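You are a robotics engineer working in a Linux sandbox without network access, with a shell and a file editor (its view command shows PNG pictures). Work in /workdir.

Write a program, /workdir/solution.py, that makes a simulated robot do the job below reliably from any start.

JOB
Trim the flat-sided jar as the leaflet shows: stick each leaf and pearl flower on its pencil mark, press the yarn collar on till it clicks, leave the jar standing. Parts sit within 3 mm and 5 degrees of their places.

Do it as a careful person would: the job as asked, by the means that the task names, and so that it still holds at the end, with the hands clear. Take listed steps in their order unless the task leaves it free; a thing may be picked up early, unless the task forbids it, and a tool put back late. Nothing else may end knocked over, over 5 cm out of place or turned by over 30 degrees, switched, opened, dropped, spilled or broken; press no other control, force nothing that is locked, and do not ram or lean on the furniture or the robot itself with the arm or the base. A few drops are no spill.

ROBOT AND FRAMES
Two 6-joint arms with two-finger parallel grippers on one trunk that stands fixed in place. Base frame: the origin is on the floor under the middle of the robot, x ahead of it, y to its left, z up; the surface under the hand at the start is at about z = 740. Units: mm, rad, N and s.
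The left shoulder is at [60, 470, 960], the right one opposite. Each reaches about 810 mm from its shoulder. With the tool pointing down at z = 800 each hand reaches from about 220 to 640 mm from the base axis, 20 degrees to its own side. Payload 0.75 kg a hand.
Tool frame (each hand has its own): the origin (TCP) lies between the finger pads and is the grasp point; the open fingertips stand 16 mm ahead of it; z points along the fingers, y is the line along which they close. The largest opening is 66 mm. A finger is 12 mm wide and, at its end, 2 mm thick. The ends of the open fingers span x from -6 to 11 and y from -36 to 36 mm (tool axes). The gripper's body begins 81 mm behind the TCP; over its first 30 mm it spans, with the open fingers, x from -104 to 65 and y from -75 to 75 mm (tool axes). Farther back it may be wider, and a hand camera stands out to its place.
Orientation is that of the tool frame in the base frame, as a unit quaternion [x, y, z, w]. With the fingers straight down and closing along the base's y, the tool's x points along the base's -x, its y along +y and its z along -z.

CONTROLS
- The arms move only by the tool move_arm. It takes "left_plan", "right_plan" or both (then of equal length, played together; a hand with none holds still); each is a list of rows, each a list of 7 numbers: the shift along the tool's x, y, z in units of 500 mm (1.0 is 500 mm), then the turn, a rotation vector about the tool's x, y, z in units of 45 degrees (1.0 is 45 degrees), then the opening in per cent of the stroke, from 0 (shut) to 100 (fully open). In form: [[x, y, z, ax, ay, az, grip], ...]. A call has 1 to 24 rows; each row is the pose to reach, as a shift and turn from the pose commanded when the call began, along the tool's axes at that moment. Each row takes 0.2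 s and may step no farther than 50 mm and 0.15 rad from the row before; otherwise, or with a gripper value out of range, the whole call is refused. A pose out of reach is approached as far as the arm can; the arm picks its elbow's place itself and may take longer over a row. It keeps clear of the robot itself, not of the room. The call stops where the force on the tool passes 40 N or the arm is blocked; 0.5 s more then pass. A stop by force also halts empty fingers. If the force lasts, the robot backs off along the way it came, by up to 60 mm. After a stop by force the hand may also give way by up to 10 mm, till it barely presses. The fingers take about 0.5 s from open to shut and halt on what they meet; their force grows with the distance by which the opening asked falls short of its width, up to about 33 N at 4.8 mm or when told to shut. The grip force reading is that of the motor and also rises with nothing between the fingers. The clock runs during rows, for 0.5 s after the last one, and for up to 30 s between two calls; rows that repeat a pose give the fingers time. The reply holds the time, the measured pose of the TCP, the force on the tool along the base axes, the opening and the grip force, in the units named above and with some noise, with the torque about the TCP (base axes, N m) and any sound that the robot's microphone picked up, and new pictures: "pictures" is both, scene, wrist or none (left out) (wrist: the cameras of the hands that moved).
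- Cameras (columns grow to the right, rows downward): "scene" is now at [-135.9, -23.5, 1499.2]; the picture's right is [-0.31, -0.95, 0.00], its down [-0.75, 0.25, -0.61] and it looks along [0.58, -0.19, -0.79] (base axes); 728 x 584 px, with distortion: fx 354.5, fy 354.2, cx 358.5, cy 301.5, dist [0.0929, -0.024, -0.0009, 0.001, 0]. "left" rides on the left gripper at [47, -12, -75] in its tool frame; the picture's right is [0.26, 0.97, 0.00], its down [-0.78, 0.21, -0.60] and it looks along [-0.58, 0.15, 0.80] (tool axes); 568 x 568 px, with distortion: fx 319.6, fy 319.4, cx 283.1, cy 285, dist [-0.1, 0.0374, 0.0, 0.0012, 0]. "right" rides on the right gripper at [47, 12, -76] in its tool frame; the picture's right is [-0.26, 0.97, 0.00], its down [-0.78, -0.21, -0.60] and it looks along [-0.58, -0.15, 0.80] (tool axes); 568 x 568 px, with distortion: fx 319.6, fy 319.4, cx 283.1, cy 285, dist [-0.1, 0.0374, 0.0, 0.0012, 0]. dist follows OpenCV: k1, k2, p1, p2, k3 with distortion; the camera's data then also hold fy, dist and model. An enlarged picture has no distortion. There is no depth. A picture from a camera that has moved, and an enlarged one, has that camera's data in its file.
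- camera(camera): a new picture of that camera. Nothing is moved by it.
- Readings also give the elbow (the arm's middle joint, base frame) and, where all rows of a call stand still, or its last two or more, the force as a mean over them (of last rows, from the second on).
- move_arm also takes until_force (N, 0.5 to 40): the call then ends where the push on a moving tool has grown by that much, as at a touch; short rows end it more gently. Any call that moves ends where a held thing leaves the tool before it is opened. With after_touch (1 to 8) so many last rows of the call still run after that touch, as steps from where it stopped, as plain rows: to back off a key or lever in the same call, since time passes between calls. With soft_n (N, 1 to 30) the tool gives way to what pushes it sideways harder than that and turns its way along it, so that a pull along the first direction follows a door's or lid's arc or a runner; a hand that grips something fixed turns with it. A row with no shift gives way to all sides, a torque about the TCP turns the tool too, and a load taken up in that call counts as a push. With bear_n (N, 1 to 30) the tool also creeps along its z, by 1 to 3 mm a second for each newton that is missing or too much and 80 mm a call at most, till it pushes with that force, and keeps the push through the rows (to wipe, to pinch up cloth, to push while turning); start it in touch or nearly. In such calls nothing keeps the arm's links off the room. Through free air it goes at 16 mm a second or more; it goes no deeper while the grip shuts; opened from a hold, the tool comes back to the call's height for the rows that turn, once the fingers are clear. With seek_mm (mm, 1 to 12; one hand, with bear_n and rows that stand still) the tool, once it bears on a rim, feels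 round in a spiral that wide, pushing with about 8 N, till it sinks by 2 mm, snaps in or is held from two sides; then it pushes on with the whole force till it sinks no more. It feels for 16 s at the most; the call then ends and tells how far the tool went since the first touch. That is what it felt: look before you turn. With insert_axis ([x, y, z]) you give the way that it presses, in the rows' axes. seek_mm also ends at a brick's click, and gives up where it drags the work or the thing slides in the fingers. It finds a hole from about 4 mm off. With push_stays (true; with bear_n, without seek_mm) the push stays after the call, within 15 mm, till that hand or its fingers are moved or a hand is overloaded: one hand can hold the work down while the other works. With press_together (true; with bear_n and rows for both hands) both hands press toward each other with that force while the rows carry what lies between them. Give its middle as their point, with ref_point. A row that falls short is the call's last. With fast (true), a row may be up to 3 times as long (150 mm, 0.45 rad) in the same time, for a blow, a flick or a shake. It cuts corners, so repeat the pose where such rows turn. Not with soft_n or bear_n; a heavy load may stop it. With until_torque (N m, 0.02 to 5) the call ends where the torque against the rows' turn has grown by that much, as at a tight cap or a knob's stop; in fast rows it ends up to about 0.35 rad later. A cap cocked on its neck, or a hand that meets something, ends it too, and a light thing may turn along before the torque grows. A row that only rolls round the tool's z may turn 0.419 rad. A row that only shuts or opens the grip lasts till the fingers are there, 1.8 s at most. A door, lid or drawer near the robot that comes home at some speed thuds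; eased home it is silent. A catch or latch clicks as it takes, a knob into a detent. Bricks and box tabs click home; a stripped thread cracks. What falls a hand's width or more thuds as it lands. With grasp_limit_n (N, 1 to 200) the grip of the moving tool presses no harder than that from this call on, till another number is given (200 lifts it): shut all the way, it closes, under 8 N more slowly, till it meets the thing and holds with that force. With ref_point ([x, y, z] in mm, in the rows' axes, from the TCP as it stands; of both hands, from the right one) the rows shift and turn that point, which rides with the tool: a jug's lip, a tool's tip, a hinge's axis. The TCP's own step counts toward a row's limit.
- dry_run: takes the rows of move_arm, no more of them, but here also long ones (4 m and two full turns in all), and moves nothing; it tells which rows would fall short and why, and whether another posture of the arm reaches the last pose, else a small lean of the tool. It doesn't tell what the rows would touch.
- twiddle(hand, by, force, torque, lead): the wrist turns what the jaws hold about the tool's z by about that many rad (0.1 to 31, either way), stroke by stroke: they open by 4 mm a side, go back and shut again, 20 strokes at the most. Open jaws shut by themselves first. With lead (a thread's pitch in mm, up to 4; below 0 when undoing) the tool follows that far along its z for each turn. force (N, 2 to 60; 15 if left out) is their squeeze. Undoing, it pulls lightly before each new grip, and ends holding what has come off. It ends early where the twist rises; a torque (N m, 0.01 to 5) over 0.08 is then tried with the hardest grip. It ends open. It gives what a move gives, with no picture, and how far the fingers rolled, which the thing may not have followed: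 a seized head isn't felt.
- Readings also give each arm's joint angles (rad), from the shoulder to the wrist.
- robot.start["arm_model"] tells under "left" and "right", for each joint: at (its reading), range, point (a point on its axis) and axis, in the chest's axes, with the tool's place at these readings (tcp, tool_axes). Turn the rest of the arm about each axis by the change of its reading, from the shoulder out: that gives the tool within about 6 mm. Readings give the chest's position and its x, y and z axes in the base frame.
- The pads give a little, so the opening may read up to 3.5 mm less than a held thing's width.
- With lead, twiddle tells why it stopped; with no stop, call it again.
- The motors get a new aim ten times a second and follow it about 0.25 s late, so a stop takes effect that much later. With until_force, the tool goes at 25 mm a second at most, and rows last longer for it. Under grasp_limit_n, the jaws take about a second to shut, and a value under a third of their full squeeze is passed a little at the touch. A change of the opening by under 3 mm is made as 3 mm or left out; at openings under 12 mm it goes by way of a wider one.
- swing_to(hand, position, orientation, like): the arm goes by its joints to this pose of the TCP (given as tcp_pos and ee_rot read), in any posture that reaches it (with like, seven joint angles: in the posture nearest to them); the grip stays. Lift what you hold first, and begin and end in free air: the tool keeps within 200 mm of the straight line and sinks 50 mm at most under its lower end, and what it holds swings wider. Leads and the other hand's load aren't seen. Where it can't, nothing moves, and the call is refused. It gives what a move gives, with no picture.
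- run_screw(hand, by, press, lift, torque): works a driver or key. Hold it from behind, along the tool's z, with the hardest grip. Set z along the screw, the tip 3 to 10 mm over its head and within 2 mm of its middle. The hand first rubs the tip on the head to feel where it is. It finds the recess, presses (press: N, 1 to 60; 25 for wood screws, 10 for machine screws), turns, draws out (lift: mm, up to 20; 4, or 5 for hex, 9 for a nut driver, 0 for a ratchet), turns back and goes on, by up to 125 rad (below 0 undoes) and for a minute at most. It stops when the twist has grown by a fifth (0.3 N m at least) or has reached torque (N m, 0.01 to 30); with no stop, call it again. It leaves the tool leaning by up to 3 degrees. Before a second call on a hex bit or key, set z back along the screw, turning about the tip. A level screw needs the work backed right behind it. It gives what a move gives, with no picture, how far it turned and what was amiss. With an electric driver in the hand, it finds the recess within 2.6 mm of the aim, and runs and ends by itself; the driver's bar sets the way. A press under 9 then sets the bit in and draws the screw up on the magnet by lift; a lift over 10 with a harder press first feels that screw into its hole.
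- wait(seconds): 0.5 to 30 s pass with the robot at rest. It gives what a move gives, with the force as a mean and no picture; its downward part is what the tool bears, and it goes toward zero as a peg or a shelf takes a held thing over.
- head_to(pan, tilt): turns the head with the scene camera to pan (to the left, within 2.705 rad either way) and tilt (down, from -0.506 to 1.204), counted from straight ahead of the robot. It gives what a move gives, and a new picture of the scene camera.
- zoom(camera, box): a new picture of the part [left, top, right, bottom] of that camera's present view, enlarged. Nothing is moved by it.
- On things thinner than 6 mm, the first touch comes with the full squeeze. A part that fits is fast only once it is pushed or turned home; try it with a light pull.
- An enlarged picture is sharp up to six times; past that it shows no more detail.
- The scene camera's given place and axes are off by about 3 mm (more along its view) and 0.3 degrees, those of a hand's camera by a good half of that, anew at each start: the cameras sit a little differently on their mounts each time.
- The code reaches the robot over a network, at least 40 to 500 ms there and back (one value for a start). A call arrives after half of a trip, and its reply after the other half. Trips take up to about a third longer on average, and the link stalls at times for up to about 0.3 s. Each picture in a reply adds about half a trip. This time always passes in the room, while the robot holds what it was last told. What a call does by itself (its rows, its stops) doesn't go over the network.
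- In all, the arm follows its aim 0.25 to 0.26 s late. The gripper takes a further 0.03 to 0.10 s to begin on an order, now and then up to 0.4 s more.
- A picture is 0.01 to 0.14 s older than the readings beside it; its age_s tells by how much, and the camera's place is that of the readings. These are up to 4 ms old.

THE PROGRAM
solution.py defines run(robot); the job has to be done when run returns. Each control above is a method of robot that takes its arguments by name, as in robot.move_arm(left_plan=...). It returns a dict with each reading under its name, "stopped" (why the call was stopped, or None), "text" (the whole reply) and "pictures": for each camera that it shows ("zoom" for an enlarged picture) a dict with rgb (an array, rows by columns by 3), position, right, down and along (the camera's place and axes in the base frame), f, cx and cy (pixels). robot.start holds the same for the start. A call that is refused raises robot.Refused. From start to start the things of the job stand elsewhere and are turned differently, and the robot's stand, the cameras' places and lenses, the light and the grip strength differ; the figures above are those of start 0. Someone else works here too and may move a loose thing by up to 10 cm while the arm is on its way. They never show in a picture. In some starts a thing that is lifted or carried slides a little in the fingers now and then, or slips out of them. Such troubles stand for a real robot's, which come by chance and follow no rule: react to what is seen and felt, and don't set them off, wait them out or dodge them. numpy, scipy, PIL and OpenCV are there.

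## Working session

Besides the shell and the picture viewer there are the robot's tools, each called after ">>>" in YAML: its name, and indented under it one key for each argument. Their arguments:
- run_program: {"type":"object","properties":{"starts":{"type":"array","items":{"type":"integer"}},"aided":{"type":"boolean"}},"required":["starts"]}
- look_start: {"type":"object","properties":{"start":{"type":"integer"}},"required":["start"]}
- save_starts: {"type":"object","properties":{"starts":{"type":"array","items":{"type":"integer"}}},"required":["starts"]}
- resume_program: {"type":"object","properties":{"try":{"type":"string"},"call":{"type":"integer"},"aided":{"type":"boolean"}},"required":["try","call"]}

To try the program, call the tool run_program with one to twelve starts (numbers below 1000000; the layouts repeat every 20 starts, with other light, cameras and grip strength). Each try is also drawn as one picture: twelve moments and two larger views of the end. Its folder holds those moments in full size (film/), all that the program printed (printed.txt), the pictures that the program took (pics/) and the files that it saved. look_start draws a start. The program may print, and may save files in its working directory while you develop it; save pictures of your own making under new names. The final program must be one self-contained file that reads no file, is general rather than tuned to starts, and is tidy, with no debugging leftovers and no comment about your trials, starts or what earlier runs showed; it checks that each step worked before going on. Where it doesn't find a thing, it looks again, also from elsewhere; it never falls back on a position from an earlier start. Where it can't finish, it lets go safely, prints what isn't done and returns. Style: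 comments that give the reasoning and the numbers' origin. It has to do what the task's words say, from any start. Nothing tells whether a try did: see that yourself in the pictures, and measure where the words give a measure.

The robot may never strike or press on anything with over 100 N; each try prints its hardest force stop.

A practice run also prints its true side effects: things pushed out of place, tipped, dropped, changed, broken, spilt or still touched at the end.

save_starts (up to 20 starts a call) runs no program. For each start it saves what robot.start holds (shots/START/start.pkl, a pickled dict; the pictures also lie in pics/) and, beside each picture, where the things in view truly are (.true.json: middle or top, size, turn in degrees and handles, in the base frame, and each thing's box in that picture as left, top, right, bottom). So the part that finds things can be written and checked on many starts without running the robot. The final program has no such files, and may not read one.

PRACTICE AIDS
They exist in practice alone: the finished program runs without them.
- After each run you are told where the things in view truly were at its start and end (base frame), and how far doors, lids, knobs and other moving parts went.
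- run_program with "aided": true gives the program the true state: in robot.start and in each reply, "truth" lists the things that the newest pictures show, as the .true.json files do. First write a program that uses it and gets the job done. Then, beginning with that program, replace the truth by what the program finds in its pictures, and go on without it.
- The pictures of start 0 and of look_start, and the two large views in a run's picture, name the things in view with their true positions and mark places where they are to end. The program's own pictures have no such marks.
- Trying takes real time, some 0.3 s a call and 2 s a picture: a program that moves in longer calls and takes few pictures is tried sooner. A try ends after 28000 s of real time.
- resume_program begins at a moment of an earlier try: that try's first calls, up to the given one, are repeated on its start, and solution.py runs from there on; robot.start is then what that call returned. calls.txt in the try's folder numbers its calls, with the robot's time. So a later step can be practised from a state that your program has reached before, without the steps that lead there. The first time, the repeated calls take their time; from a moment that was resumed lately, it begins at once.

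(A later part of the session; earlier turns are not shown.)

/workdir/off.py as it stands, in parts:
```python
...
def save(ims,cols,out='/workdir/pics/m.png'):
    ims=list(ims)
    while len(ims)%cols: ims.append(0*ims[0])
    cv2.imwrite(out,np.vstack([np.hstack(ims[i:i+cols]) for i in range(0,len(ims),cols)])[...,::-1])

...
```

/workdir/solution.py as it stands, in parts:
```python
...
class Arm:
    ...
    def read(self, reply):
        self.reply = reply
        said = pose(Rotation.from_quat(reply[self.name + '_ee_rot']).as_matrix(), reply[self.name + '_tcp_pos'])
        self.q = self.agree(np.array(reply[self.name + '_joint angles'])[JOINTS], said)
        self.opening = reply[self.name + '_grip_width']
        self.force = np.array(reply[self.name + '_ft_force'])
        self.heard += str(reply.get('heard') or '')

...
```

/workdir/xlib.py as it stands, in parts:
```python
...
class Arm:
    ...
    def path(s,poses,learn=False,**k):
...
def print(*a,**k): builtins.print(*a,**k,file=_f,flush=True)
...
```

View /workdir/pics/m2.png

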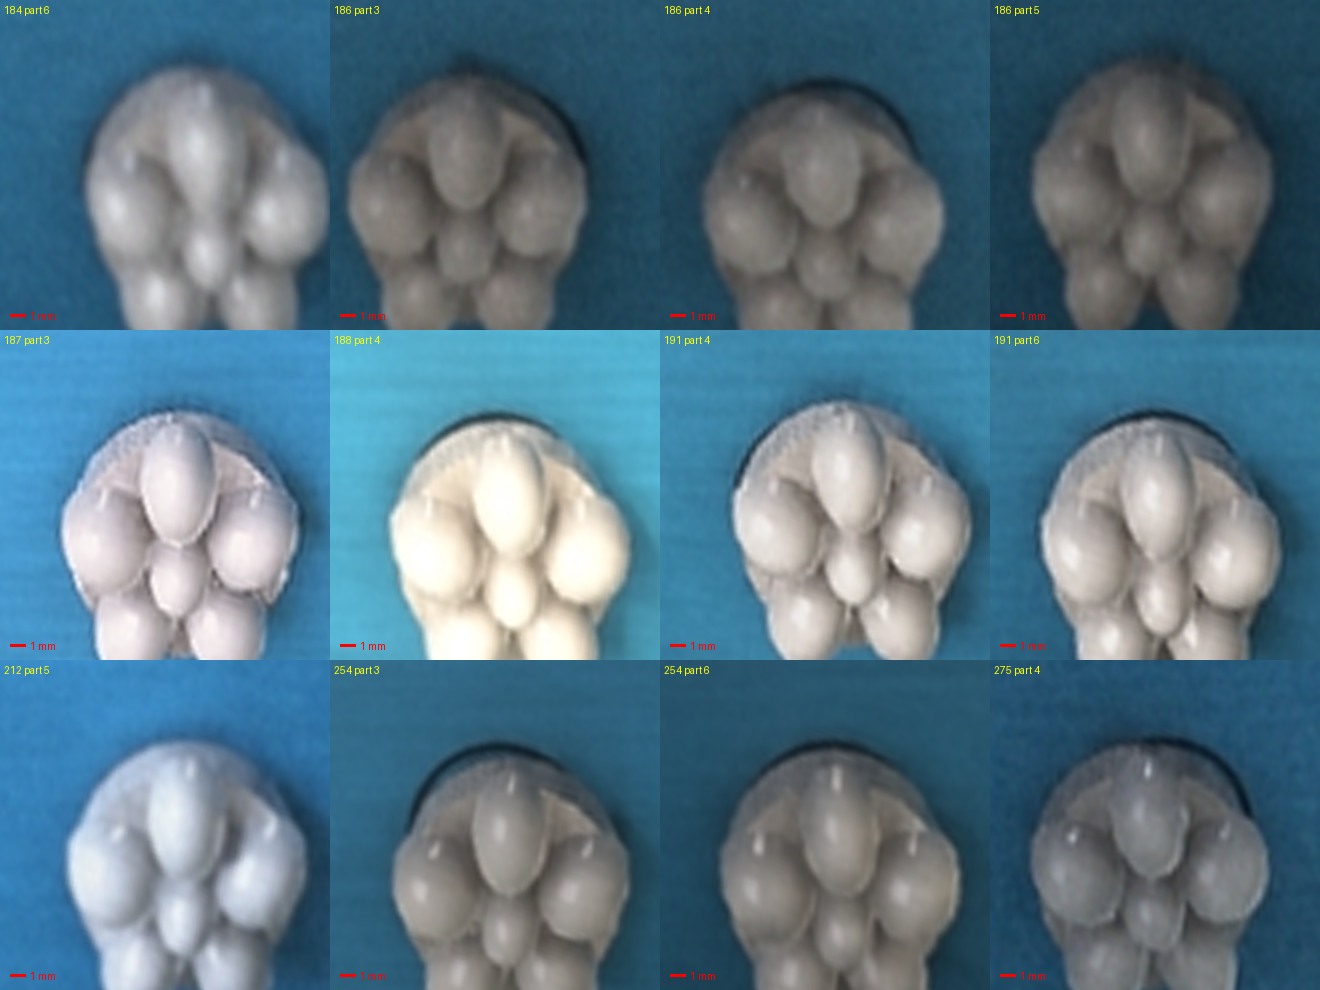

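View /workdir/pics/m3.png

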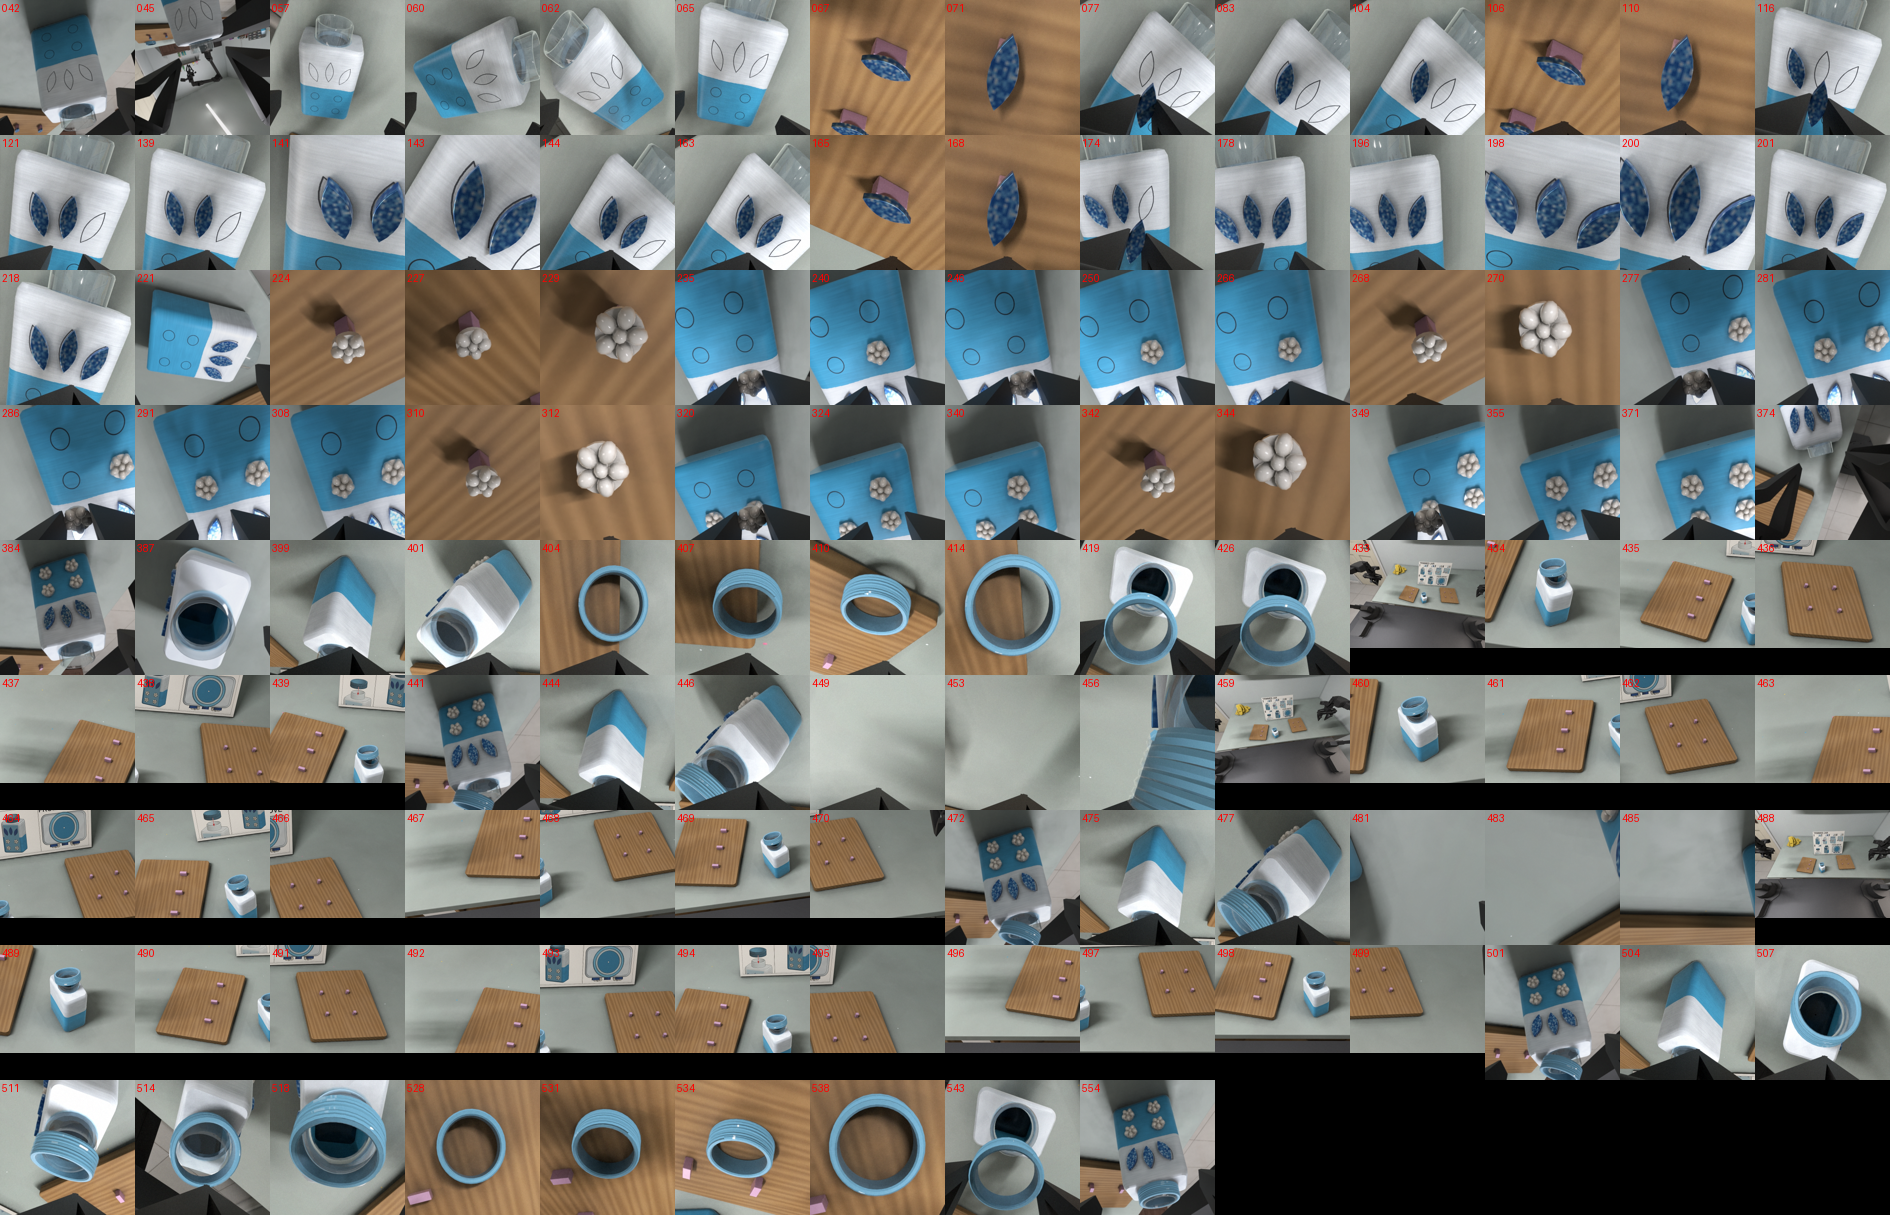

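```bash
cd /workdir && cat > seq2.py <<'E'
import glob,os,sys
from PIL import Image,ImageDraw
W=135; rows=[]
for run in ['071_start174','071_start177','072_start186','072_start187','072_start189','072_start191']:
    fs=sorted(glob.glob(f'runs/{run}/pics/*.png'))
    sc=[i for i,f in enumerate(fs) if 'scene' in f and i>8]
    for i in sc:
        j=i+1
        while j<len(fs) and Image.open(fs[j]).size[0]!=Image.open(fs[j]).size[1]: j+=1
        rows.append((run,fs[i-3:i]+fs[i+1:min(j,i+4)]+fs[j:j+8]))
M=Image.new('RGB',(W*14,W*len(rows)))
for r,(run,fs) in enumerate(rows):
    for c,f in enumerate(fs):
        im=Image.open(f).convert('RGB'); im.thumbnail((W,W)); ImageDraw.Draw(im).text((2,2),run[-3:]+':'+os.path.basename(f)[:3],fill='red'); M.paste(im,(c*W,r*W))
M.save('pics/m3.png'); print(len(rows))
E
python3 seq2.py
```

```text
8
```

View /workdir/pics/m3.png

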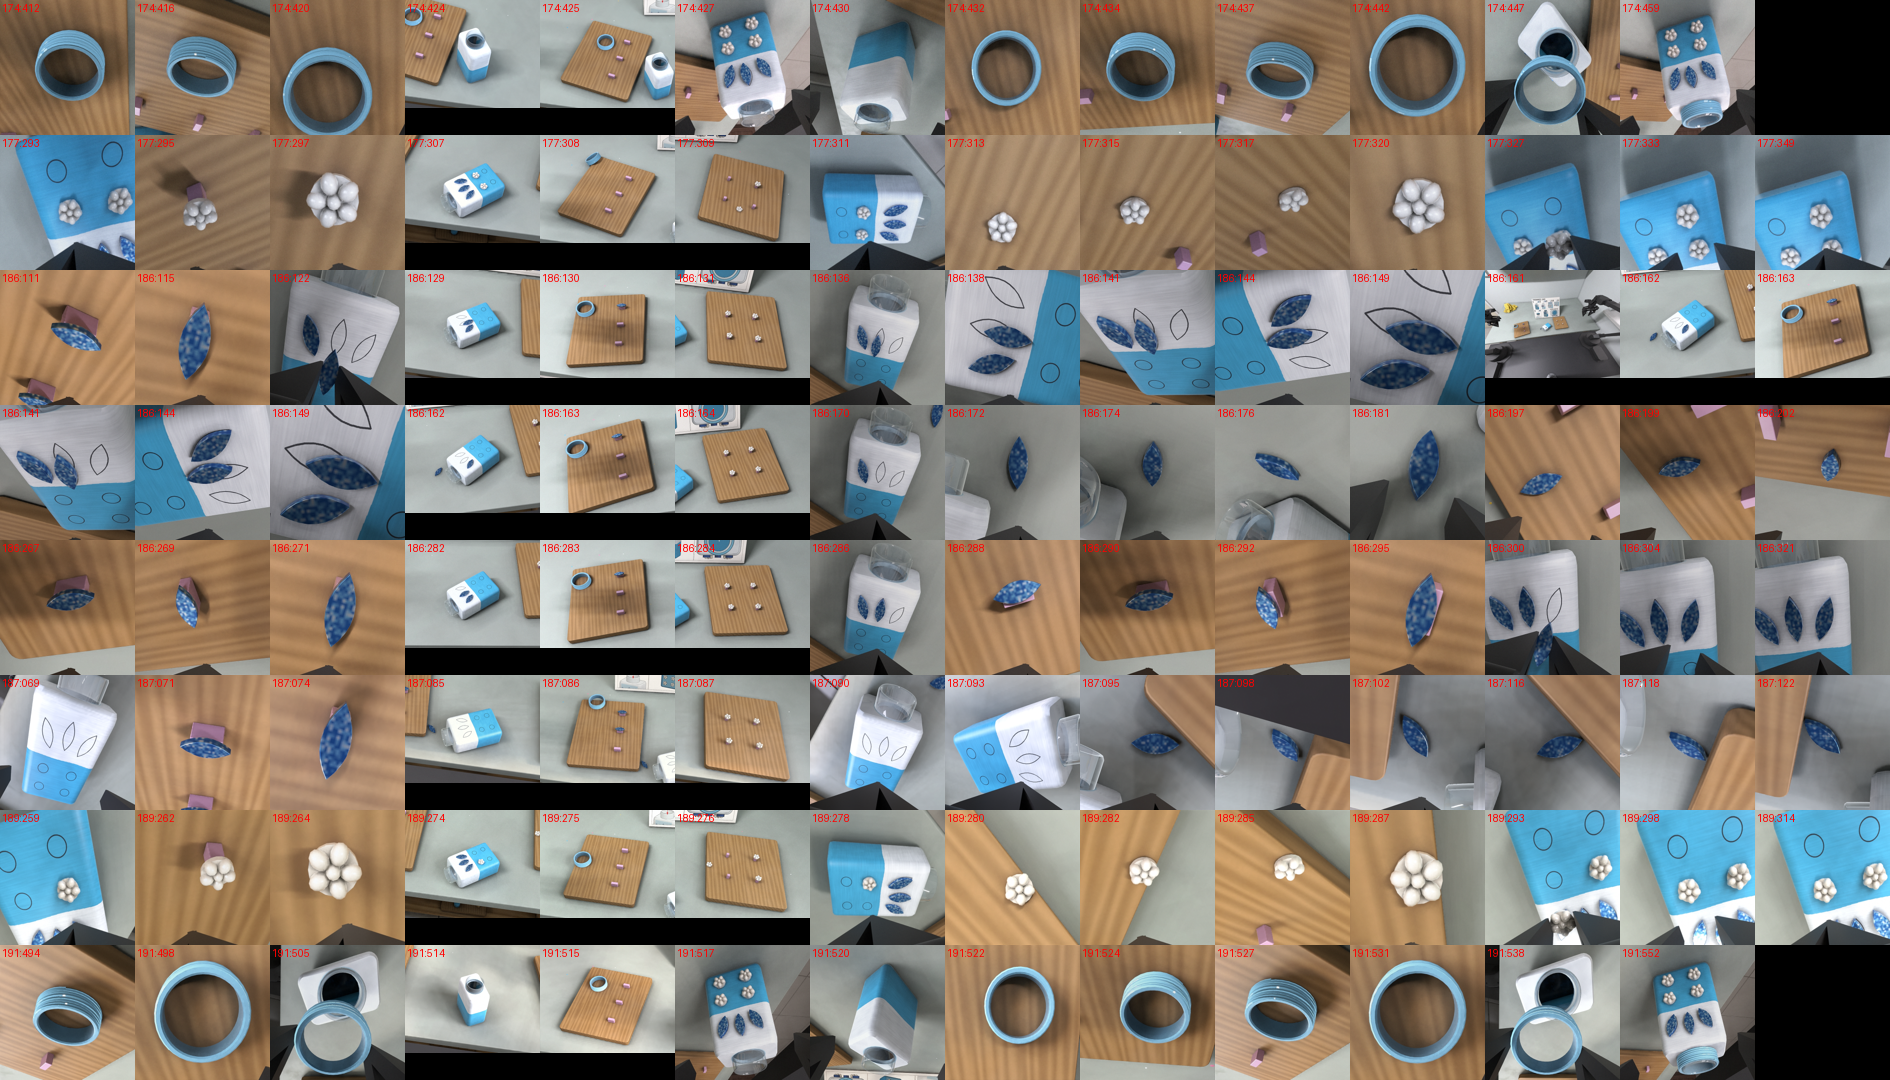

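```bash
cd /workdir && cmp solution.py runs/072_start275/solution.py && cmp solution.py old/solution_071_final.py && python3 -c "import ast;ast.parse(open('solution.py').read());print('solution.py is the file that was tried')"
```

```text
solution.py is the file that was tried
```

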